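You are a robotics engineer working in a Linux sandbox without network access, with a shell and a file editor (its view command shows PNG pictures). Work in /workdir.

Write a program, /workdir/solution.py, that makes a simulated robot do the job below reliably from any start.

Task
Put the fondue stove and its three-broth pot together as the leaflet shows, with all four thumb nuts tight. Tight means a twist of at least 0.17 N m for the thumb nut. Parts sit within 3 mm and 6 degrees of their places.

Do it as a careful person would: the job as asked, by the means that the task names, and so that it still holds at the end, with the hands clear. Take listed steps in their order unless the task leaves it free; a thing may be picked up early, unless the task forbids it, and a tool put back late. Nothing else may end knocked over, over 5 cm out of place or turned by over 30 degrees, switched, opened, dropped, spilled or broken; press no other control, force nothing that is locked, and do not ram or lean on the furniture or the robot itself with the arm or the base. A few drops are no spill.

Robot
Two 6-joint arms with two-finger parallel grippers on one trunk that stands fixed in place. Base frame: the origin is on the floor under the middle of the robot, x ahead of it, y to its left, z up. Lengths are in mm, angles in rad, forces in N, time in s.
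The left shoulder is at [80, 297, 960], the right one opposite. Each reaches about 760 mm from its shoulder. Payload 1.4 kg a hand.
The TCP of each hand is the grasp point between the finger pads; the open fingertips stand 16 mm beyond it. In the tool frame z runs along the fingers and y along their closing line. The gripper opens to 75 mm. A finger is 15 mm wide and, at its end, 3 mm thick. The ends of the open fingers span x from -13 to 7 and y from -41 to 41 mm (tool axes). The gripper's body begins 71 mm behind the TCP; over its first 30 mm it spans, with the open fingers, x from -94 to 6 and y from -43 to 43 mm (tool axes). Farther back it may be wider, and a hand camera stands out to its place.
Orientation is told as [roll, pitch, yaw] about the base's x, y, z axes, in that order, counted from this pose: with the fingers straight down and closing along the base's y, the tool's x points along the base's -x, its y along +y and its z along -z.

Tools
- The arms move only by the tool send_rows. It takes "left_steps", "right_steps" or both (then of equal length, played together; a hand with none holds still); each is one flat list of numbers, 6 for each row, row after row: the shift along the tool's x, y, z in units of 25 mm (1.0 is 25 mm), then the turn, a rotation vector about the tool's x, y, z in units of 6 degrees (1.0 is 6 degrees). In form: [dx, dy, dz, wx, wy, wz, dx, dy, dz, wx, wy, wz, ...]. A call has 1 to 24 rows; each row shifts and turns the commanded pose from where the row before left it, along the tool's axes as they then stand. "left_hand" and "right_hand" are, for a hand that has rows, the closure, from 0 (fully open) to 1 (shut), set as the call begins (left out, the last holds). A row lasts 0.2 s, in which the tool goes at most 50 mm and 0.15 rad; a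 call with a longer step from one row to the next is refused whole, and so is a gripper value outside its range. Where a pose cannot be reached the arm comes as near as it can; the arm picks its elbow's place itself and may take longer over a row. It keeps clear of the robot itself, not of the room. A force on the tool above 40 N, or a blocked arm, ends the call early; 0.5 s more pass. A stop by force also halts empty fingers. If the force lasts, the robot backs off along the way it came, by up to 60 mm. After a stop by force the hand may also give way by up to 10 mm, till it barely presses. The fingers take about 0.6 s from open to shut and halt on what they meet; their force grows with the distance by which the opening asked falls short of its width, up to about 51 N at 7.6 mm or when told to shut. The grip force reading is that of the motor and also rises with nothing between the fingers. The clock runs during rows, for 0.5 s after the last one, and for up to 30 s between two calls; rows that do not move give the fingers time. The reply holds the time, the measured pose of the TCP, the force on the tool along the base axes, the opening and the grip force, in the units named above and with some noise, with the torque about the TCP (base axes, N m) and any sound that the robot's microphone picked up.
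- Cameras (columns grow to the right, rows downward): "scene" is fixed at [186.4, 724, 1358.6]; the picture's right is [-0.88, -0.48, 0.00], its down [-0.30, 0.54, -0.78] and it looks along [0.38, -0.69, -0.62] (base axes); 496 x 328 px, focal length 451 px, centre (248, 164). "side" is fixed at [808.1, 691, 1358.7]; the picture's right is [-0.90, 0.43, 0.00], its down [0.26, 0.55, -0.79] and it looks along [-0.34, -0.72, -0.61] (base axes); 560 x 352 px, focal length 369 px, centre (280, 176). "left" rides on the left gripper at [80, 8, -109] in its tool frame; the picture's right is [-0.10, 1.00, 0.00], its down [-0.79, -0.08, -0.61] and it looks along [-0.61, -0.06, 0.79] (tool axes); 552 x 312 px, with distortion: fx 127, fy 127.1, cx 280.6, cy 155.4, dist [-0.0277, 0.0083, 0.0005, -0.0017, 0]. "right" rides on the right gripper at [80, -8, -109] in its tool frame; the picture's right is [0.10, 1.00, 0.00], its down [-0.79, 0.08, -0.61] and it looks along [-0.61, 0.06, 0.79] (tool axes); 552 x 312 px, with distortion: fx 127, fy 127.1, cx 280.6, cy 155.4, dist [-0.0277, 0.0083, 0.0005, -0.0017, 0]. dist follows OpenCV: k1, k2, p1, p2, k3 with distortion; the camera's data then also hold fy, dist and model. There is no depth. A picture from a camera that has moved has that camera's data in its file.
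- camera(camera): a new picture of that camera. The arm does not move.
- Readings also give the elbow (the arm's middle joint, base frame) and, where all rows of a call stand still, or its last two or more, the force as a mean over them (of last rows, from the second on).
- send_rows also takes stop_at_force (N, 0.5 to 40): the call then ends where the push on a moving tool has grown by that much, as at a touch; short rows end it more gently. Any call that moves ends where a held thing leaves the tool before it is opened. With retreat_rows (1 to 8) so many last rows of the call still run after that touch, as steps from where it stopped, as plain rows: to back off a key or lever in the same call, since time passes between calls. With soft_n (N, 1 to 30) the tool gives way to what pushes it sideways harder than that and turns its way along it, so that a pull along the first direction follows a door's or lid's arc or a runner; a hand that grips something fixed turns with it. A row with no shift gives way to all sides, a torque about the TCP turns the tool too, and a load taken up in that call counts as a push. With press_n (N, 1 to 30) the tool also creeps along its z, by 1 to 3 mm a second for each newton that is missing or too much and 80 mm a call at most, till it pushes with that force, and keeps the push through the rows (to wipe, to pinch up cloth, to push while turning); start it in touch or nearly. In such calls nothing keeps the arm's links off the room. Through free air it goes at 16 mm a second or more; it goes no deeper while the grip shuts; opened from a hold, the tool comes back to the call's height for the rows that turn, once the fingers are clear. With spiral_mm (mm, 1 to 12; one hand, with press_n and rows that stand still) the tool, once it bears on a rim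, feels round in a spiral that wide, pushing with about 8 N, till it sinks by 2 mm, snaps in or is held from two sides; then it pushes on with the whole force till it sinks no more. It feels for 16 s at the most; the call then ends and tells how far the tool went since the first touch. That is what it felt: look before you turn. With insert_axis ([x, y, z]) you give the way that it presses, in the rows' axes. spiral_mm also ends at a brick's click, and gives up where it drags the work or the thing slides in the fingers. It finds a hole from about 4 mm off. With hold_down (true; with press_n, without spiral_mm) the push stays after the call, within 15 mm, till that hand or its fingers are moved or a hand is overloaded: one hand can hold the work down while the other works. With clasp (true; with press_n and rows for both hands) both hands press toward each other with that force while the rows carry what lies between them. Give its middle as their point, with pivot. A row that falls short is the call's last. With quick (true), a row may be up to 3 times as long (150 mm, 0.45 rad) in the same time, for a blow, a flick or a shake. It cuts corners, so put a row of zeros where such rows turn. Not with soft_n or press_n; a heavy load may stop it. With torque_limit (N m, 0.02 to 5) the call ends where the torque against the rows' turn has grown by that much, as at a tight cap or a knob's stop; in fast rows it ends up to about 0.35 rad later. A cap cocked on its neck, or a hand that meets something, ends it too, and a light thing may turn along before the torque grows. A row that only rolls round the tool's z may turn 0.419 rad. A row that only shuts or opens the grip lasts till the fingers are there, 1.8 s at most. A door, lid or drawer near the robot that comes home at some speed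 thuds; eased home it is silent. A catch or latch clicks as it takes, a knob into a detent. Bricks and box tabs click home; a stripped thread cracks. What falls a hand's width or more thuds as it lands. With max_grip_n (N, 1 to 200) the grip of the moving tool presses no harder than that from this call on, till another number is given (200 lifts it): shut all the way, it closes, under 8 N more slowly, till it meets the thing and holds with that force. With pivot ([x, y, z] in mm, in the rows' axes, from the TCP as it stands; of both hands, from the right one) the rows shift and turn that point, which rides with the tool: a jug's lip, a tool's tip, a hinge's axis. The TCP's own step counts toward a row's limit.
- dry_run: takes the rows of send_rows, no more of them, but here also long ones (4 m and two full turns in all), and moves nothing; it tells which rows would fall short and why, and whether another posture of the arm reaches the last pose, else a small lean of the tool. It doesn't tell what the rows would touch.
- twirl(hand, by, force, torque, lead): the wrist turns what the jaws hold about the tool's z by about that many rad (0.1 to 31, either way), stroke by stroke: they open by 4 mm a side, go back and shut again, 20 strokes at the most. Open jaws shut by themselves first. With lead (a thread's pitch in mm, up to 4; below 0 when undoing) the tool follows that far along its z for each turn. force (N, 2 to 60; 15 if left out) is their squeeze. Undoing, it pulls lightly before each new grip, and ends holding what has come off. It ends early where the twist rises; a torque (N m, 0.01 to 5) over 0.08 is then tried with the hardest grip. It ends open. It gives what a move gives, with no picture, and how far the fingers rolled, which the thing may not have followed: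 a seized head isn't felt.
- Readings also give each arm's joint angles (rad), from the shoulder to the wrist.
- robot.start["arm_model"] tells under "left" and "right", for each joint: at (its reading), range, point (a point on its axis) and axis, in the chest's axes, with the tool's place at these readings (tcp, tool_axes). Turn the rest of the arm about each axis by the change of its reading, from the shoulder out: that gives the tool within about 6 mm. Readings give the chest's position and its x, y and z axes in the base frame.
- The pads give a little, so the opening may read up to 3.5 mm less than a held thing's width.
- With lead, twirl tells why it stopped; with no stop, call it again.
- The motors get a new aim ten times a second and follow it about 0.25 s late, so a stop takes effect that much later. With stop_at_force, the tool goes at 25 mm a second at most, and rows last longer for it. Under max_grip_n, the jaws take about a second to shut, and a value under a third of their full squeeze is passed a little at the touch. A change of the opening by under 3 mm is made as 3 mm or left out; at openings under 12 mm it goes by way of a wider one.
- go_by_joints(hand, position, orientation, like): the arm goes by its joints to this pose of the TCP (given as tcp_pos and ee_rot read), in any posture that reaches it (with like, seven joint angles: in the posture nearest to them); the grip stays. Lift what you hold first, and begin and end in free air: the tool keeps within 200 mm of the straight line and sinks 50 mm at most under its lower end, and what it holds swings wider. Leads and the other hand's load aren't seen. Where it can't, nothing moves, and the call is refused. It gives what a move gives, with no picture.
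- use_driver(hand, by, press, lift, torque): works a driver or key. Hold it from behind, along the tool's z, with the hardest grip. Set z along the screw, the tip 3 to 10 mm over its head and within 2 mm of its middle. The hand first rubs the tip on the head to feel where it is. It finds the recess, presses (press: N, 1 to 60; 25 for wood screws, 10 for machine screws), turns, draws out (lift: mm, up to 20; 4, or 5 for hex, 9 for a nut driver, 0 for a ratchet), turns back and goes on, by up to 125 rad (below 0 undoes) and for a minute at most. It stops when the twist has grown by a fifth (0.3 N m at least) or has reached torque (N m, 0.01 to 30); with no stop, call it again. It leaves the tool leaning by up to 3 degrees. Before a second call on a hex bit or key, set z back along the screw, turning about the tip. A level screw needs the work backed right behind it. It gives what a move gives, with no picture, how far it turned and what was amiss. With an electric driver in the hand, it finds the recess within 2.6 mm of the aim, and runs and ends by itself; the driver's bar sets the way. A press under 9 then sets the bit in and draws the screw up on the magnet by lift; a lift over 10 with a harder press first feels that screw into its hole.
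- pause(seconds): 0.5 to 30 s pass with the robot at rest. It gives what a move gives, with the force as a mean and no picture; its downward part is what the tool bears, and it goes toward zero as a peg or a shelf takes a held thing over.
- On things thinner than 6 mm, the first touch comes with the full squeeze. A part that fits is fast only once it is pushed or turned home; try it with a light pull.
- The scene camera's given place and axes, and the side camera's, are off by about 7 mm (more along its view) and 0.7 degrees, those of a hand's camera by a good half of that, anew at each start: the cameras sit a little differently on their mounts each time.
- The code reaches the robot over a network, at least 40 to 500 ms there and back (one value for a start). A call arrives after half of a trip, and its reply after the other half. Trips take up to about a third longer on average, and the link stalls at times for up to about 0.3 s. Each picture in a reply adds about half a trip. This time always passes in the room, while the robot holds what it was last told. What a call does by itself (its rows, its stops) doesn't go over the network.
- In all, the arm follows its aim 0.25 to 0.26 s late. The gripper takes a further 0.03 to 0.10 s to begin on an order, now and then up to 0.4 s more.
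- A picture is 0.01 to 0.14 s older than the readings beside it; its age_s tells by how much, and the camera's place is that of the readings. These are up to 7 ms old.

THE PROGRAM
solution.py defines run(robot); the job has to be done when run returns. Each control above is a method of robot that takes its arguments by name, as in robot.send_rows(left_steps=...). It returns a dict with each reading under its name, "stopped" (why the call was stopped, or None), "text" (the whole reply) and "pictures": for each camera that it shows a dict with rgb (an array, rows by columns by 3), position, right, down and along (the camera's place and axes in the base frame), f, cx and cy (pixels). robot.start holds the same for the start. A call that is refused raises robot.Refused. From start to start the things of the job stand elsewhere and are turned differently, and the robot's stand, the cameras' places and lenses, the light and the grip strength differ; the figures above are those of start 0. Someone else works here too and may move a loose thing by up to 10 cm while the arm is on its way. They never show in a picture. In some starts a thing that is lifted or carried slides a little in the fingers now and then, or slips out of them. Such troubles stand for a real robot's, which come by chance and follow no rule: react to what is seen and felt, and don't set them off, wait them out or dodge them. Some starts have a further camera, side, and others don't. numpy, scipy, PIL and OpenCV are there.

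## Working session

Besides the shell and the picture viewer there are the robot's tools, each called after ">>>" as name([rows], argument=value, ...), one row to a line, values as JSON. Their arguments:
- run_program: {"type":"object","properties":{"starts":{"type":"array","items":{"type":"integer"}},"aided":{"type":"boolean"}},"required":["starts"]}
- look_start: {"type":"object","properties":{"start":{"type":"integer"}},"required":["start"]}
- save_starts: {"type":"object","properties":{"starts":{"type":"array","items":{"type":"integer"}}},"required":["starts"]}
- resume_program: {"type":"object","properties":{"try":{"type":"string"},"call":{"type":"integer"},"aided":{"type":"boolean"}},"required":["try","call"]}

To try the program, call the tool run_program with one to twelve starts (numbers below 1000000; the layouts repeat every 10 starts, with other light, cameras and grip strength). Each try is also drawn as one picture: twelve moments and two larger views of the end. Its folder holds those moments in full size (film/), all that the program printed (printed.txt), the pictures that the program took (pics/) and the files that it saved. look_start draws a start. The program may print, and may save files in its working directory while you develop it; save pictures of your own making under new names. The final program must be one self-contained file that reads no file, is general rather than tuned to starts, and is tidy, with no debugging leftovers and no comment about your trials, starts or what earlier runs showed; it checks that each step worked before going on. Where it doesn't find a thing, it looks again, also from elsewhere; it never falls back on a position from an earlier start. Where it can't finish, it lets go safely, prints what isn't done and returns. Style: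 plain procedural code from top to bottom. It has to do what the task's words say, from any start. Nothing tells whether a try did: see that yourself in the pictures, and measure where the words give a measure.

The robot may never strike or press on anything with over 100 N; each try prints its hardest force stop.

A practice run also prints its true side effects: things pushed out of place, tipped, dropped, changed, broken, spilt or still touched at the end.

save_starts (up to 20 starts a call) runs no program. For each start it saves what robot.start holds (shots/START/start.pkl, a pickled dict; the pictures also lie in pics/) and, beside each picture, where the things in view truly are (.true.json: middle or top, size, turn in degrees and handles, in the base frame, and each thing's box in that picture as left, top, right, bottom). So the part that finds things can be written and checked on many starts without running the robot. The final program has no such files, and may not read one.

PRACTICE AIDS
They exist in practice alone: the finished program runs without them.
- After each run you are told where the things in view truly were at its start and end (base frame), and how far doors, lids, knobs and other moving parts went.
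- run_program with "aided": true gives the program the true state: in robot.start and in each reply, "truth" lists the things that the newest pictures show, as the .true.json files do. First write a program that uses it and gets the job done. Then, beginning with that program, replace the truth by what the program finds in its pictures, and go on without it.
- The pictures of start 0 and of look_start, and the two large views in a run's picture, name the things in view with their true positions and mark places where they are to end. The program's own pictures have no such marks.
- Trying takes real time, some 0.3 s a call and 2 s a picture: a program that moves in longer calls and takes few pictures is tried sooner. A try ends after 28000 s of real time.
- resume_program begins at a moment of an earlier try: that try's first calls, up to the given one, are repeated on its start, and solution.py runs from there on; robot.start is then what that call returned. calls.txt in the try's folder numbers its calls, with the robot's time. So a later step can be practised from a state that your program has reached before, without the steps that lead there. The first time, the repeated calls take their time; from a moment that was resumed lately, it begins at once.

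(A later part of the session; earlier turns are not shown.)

View /workdir/v/m.png

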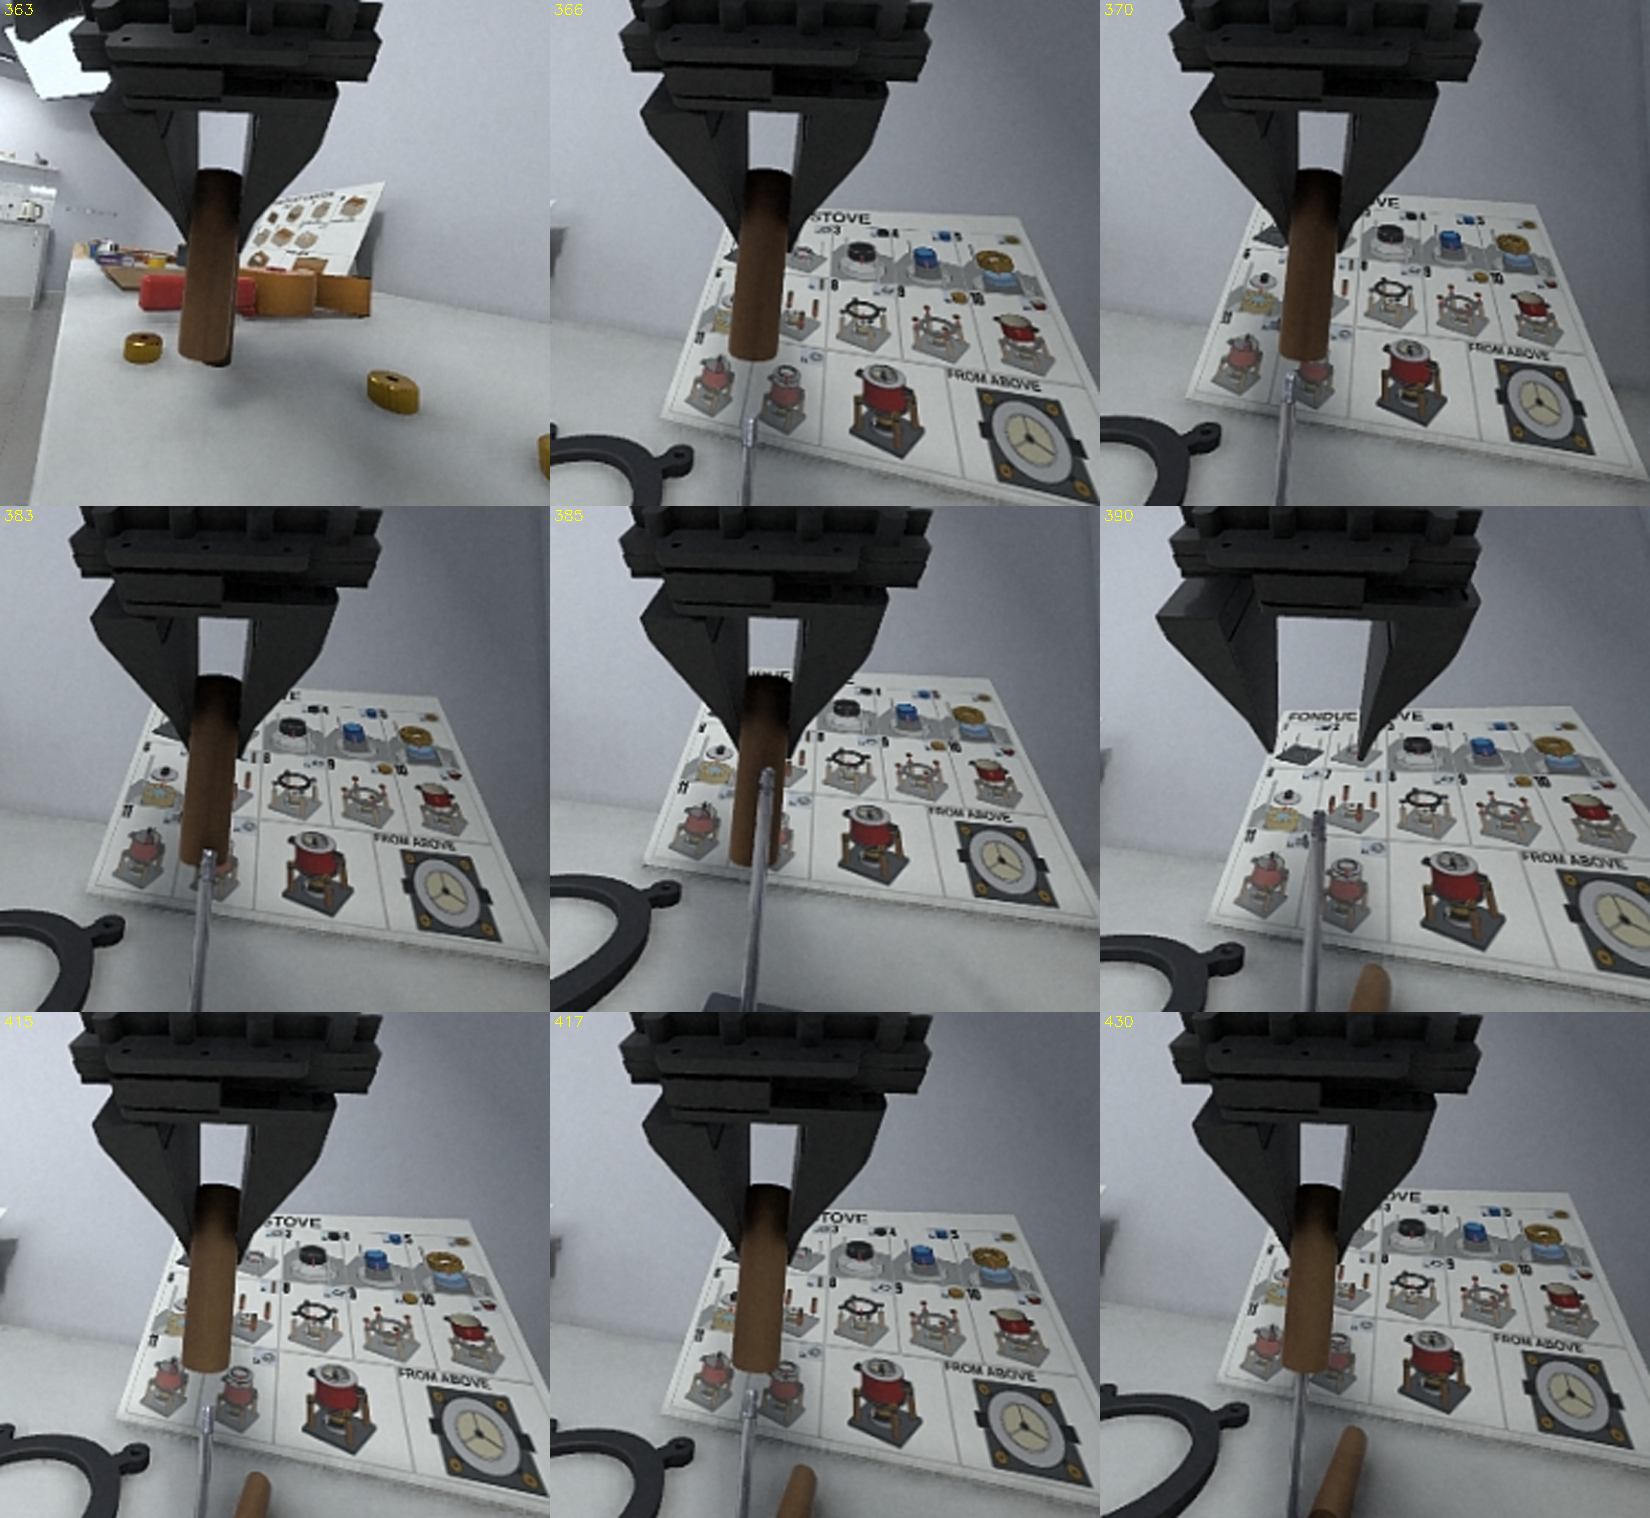

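```bash
cd /workdir; export OMP_NUM_THREADS=1 OPENBLAS_NUM_THREADS=1; python pv.py 031_start134 1.5 2 0,0,552,312 366 370 383 385; cp v/m.png v/m1.png; python pv.py 031_start135 list 880 1144; python pv.py 031_start132 list 1230 1529; grep -h -E "above leg|probe leg|over leg" runs/030_start114/notes.txt | head -12
```

```text
883 1616.8 R [ 632 -225  871] c-38 t47; 892 1636.7 R [ 632 -224  870] c-38 t47; 901 1658.0 R [ 631 -223  871] c-38 t47; 910 1677.5 R [ 633 -234  874] c35 t48; 916 1685.1 R [ 634 -235  872] c41 t47; 924 1695.5 R [ 634 -234  912] c41 t47; 926 1700.9 R [441 -94 806] c0 t47; 928 1703.5 R [443 -97 778] c-1 t47; 932 1708.2 R [442 -96 764] c-1 t48; 934 1710.6 R [441 -97 799] c-1 t47; 936 1715.1 R [489 -96 901] c-9 t47; 940 1720.1 R [492 -99 894] c-9 t47; 952 1734.6 R [491 -97 878] c-8 t46; 956 1739.8 R [ 494 -102  922] c-9 t46; 958 1745.0 R [ 501 -105  903] c70 t27; 964 1756.7 R [494 -97 867] c-47 t26; 970 1770.4 R [494 -95 868] c-47 t26; 975 1783.4 R [495 -97 868] c-47 t26; 980 1796.3 R [494 -94 869] c-47 t26; 985 1809.1 R [494 -94 869] c-47 t26; 990 1821.5 R [495 -94 869] c-47 t26; 995 1834.4 R [492 -96 866] c-47 t26; 1000 1847.5 R [495 -95 869] c-47 t26; 1005 1859.7 R [494 -96 870] c-47 t26; 1010 1872.1 R [494 -97 869] c-47 t26; 1015 1884.5 R [494 -96 870] c-47 t26; 1020 1897.2 R [494 -95 870] c-47 t26; 1025 1910.2 R [494 -95 869] c-47 t26; 1030 1922.9 R [494 -95 868] c-47 t26; 1035 1935.7 R [494 -96 867] c-46 t26; 1040 1948.6 R [494 -95 868] c-47 t26; 1045 1960.9 R [493 -97 868] c-47 t26; 1051 1976.5 R [494 -94 869] c-47 t26; 1056 1986.7 R [ 495 -103  871] c61 t27; 1062 1996.6 R [ 497 -101  870] c62 t28; 1070 2010.0 R [ 495 -102  909] c62 t27; 1072 2016.3 R [418 228 807] c51 t48; 1075 2020.0 R [425 237 782] c54 t47; 1079 2025.5 R [426 240 775] c54 t48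; 1081 2028.0 R [426 240 810] c54 t48; 1084 2038.4 R [ 500 -250  909] c50 t47; 1086 2040.9 R [ 498 -249  893] c50 t47; 1098 2055.2 R [ 500 -247  878] c50 t47; 1102 2060.2 R [ 500 -249  921] c49 t47; 1104 2064.1 R [ 445 -275  917] c31 t2; 1106 2068.8 R [ 432 -217  910] c-18 t2; 1108 2073.4 R [ 442 -276  911] c30 t3; 1110 2077.8 R [ 433 -217  909] c-18 t2; 1112 2098.0 R [ 550 -275  805] c-75 t2; 1116 2103.1 R [ 552 -276  776] c-75 t3; 1123 2119.8 R [ 553 -276  805] c-62 t3; 1125 2122.7 R [ 551 -278  778] c-61 t4; 1132 2139.4 R [ 548 -279  805] c-75 t4; 1134 2142.7 R [ 556 -276  774] c-83 t3; 
1233 1700.8 R [685 -73 865] c25 t64; 1238 1706.2 R [687 -77 863] c48 t65; 1244 1712.6 R [690 -76 867] c48 t65; 1252 1721.5 R [689 -76 904] c48 t65; 1255 1733.2 L [571 180 814] c-8 t43; 1257 1735.3 L [573 174 779] c-9 t43; 1263 1741.5 L [572 173 768] c-9 t44; 1265 1743.3 L [570 174 801] c-9 t44; 1267 1747.4 L [547  54 903] c-27 t44; 1269 1748.9 L [549  53 898] c-27 t44; 1279 1757.8 L [548  53 882] c-27 t43; 1283 1761.7 L [551  52 927] c-28 t44; 1285 1764.2 L [484  50 923] c0 t28; 1287 1767.2 L [507 109 922] c-47 t28; 1289 1784.3 L [539  55 919] c-18 t68; 1292 1787.1 L [542  53 895] c-17 t71; 1295 1789.8 L [541  54 879] c-17 t70; 1297 1791.8 L [540  54 922] c-17 t70; 1300 1802.0 L [441 144 790] c-103 t24; 1311 1813.1 L [442 156 804] c-108 t27; 1314 1821.4 L [497 272 808] c41 t43; 1316 1823.1 L [497 274 778] c41 t43; 1319 1825.5 L [499 275 764] c41 t43; 1321 1827.2 L [499 276 799] c41 t43; 1323 1833.1 L [551  55 905] c-27 t44; 1325 1834.8 L [547  52 896] c-27 t44; 1336 1844.8 L [547  52 881] c-27 t43; 1340 1849.0 L [547  51 925] c-28 t43; 1342 1852.4 L [548  42 909] c22 t42; 1351 1869.8 L [551  60 874] c-76 t42; 1360 1889.7 L [550  61 873] c-77 t42; 1369 1910.2 L [550  63 873] c-77 t42;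 1378 1929.7 L [550  62 874] c-77 t42; 1387 1949.0 L [550  62 873] c-76 t42; 1396 1968.1 L [549  60 873] c-76 t42; 1406 1987.9 L [548  63 870] c-77 t42; 1415 2007.2 L [551  63 873] c-77 t42; 1424 2026.2 L [551  62 873] c-77 t42; 1433 2045.5 L [548  62 869] c-77 t42; 1444 2070.2 L [551  62 874] c-76 t42; 1449 2078.6 L [547  50 880] c9 t44; 1457 2088.3 L [549  49 879] c16 t44; 1465 2097.0 L [549  49 918] c18 t44; 1467 2102.4 L [458 185 826] c-38 t28; 1469 2104.5 L [457 184 792] c-38 t29; 1474 2111.2 L [440 157 821] c-38 t29; 1476 2114.8 L [378 155 915] c7 t4; 1478 2117.9 L [399 213 915] c-38 t4; 1482 2135.4 R [434 156 797] c52 t44; 1484 2137.3 R [440 155 773] c51 t45; 1487 2139.8 R [441 157 758] c51 t46; 1489 2141.5 R [441 157 791] c52 t45; 1494 2151.1 R [534 -72 951] c34 t47; 1496 2153.9 R [ 495 -123  915] c54 t20; 1498 2157.6 R [464 -72 911] c5 t19; 1501 2172.1 L [400 205 999] c-14 t27; 1504 2176.9 R [ 389 -268  998] c16 t24; 1507 2194.1 L [448 318 932] c6 t26; 1510 2200.8 R [ 433 -109  924] c12 t21; 1513 2231.7 L [571 224 928] c-4 t35; 1516 2240.7 R [ 561 -300  922] c-8 t31; 1519 2278.8 L [434  58 930] c-14 t25; 1522 2285.7 R [ 380 -327  925] c-18 t18; 1525 2320.5 L [311 258 942] c1 t9; 1528 2326.4 R [ 291 -135  936] c13 t4; 
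295  hover leg 0.88/57 [2.7 6.2 -0.]
297  hover leg 0.89/56 [-2.3 -2. -0.]
305  over leg 0.98/44 base 0.51/35 [-2.3 0.8 128.1 0.3 0.1 0.3]
308   above leg 1.00/46 [-0.2 0.3 9.3 0.1 -0.2 0.1]
320  probe leg 0.99/46 [2. 0.4 -8.6 -0.5 0.9 -1.1]
332  hover leg 0.97/58 [0.2 0. 0.]
334  hover leg 0.92/55 [0.2 -0. 0.]
341  over leg 1.00/47 base 0.93/84 [-0.3 2.4 123.2 0. -0.1 0.2]
344   above leg 0.93/47 [1.3 -0.3 10.5 -0.1 -0.2 0.1]
357  probe leg 0.97/50 [0. -0.7 -11.1 -0.6 1.5 -0.2]
369  hover leg 0.99/79 [0. -0.2 -0.]
371  hover leg 0.94/71 [-0.3 -0.1 0.]
```

View /workdir/v/m1.png

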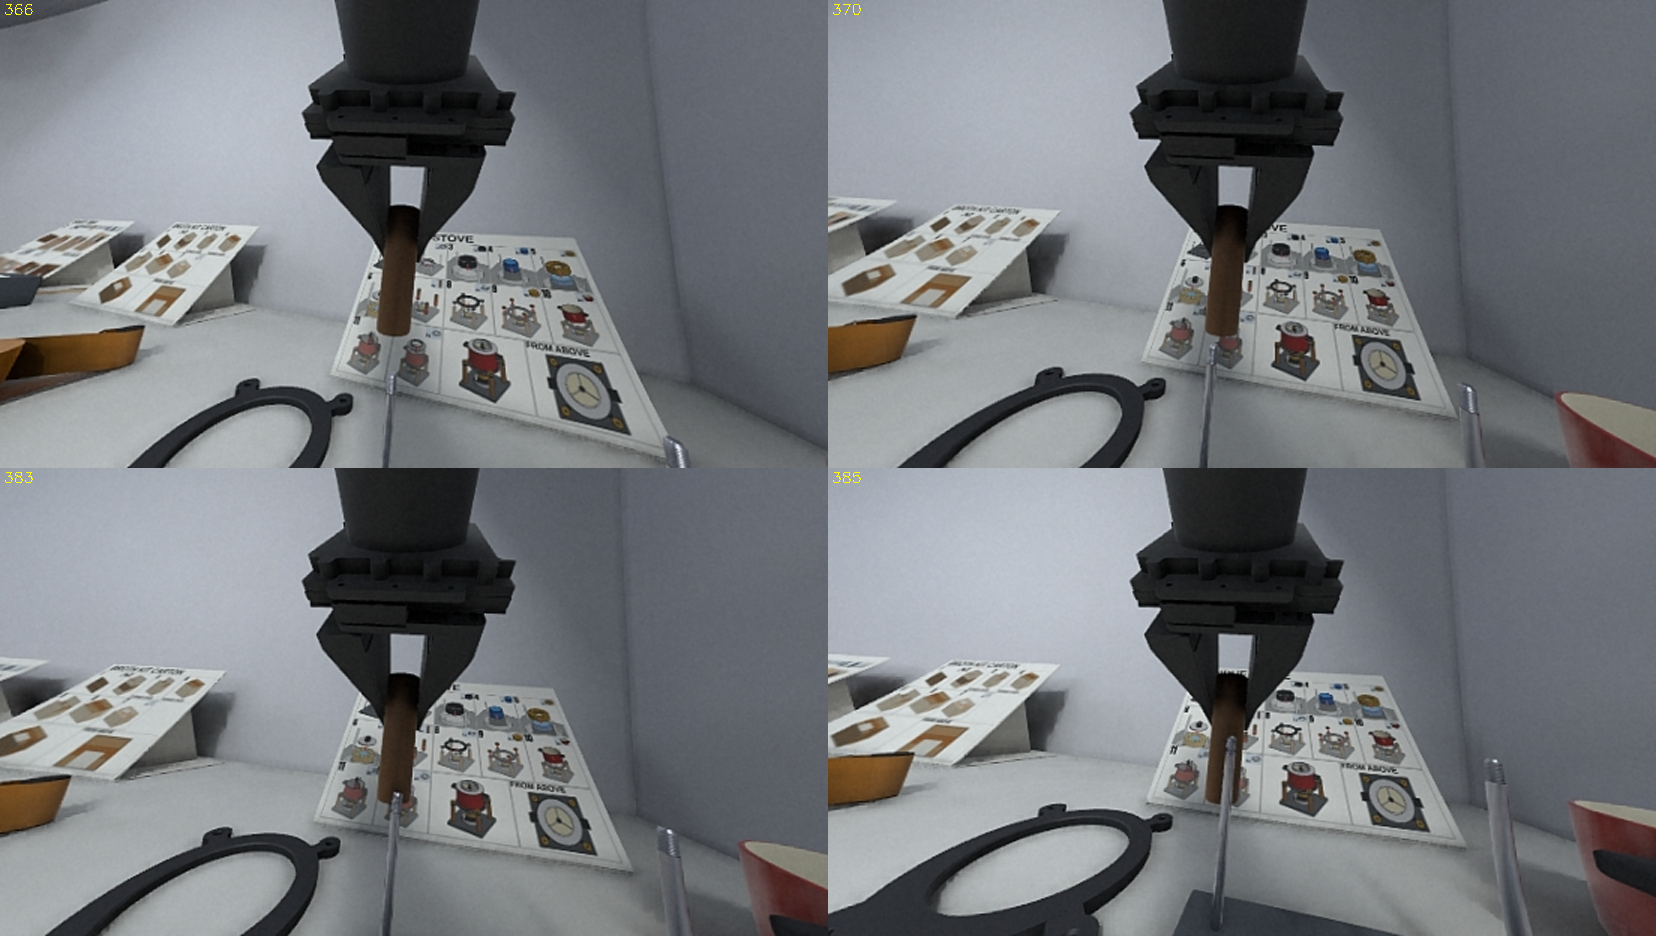

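```bash
cd /workdir; export OMP_NUM_THREADS=1 OPENBLAS_NUM_THREADS=1; python pv.py 031_start135 2.5 4 195,130,375,312 1079 1081 1084 1086 1098 1102 1104 1112 1116 1123 1125 1134; sed -n 1084,1144p runs/031_start135/calls.txt | tr '\n' ';' | sed 's/ s send_rows//g'
```

```text
1084 2038.4 s camera;1085 2040.6;1086 2040.9 s camera;1087 2042.5;1088 2043.7;1089 2044.9;1090 2046.1;1091 2047.4;1092 2048.7;1093 2050.0;1094 2051.2;1095 2052.4;1096 2053.7;1097 2054.9;1098 2055.2 s camera;1099 2056.8;1100 2058.1;1101 2060.0;1102 2060.2 s camera;1103 2063.8;1104 2064.1 s camera;1105 2068.4;1106 2068.8 s camera;1107 2073.0;1108 2073.4 s camera;1109 2077.4;1110 2077.8 s camera;1111 2097.7;1112 2098.0 s camera;1113 2100.3;1114 2101.6;1115 2102.8;1116 2103.1 s camera;1117 2105.2;1118 2106.6;1119 2107.8;1120 2109.5;1121 2111.3;1122 2119.5;1123 2119.8 s camera;1124 2122.4;1125 2122.7 s camera;1126 2124.8;1127 2126.0;1128 2127.4;1129 2129.0;1130 2130.8;1131 2139.1;1132 2139.4 s camera;1133 2142.3;1134 2142.7 s camera;1135 2144.7;1136 2146.1;1137 2148.2;1138 2152.0;1139 2153.2;1140 2155.1;1141 2158.7;1142 2159.8;1143 2161.1;1144 2185.8;
```

View /workdir/v/m.png

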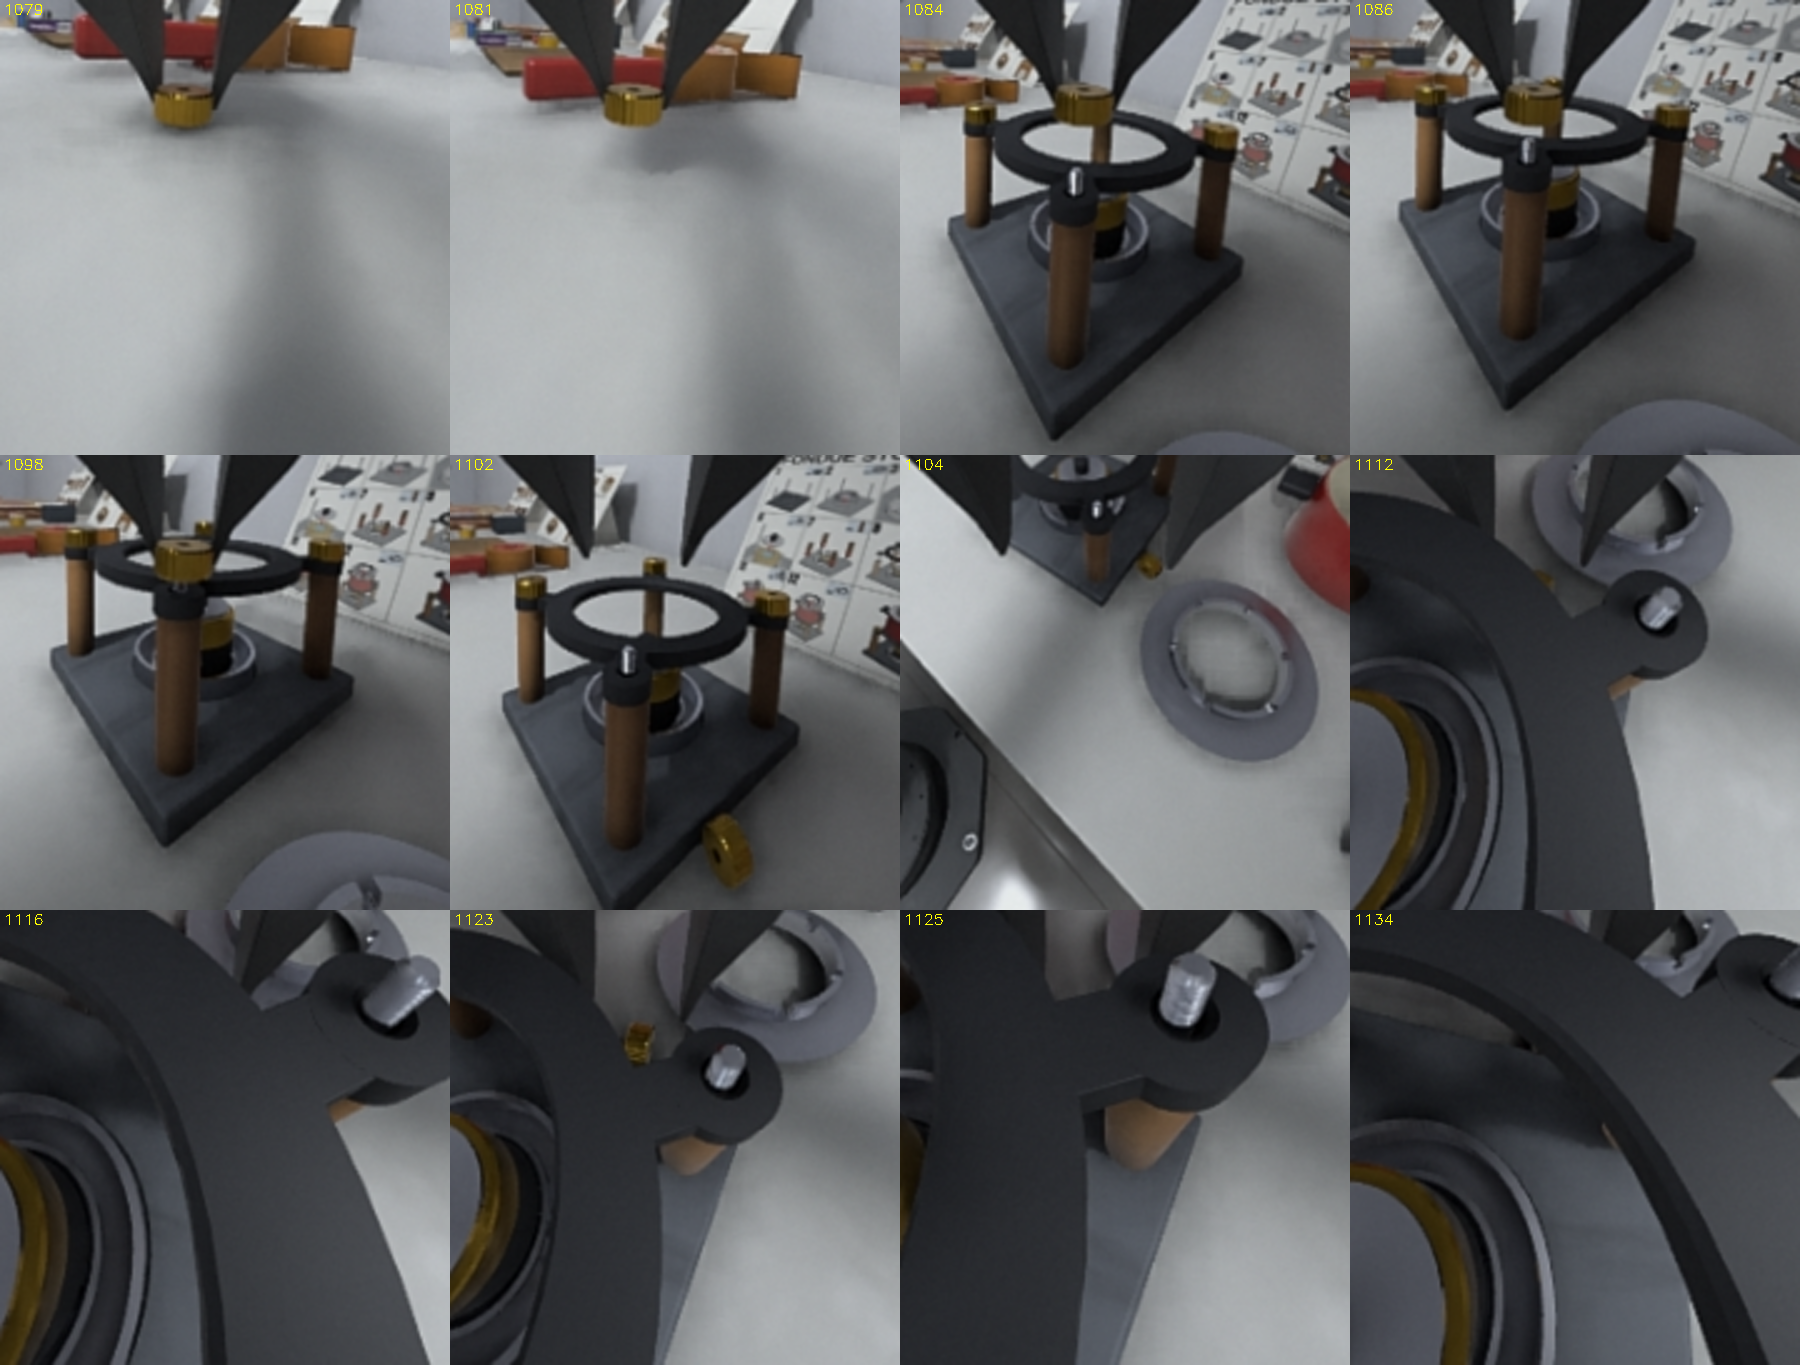

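```bash
cd /workdir; export OMP_NUM_THREADS=1 OPENBLAS_NUM_THREADS=1; python pv.py 031_start135 6 4 235,135,305,215 934 940 952 956 1081 1086 1098 1102; cp v/m.png v/m1.png;  python pv.py 031_start132 6 4 235,135,305,215 1265 1269 1279 1283 1321 1325 1336 1340; cp v/m.png v/m2.png; python pv.py 031_start132 1.6 4 140,60,420,312 1283 1287 1292 1295 1297 1300 1311 1467 1469 1474 1482 1484 1487 1489 1494 1496; sed -n 1265,1313p runs/031_start132/calls.txt | tr '\n' ';' | sed 's/ s send_rows//g'; echo; sed -n 1465,1500p runs/031_start132/calls.txt | tr '\n' ';' | sed 's/ s send_rows//g'
```

```text
1265 1743.3 s camera;1266 1747.3;1267 1747.4 s camera;1268 1748.8;1269 1748.9 s camera;1270 1750.1;1271 1751.1;1272 1752.0;1273 1753.0;1274 1754.0;1275 1754.9;1276 1755.9;1277 1756.8;1278 1757.8;1279 1757.8 s camera;1280 1759.1;1281 1760.1;1282 1761.6;1283 1761.7 s camera;1284 1764.1;1285 1764.2 s camera;1286 1767.2;1287 1767.2 s camera;1288 1784.2;1289 1784.3 s camera;1290 1786.1;1291 1787.1;1292 1787.1 s camera;1293 1788.8;1294 1789.7;1295 1789.8 s camera;1296 1791.7;1297 1791.8 s camera;1298 1799.2;1299 1801.9;1300 1802.0 s camera;1301 1803.8;1302 1804.8;1303 1805.7;1304 1806.7;1305 1807.7;1306 1808.6;1307 1809.6;1308 1810.5;1309 1811.5;1310 1813.1;1311 1813.1 s camera;1312 1819.6;1313 1821.3;
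1465 2097.0 s camera;1466 2102.4;1467 2102.4 s camera;1468 2104.4;1469 2104.5 s camera;1470 2106.1;1471 2108.4;1472 2110.0;1473 2111.2;1474 2111.2 s camera;1475 2114.8;1476 2114.8 s camera;1477 2117.8;1478 2117.9 s camera;1479 2128.8;1480 2134.4;1481 2135.4;1482 2135.4 s camera;1483 2137.2;1484 2137.3 s camera;1485 2138.8;1486 2139.8;1487 2139.8 s camera;1488 2141.5;1489 2141.5 s camera;1490 2147.5;1491 2148.3 s go_by_joints;1492 2149.8;1493 2151.0;1494 2151.1 s camera;1495 2153.8;1496 2153.9 s camera;1497 2157.5;1498 2157.6 s camera;1499 2169.4;1500 2172.0;
```

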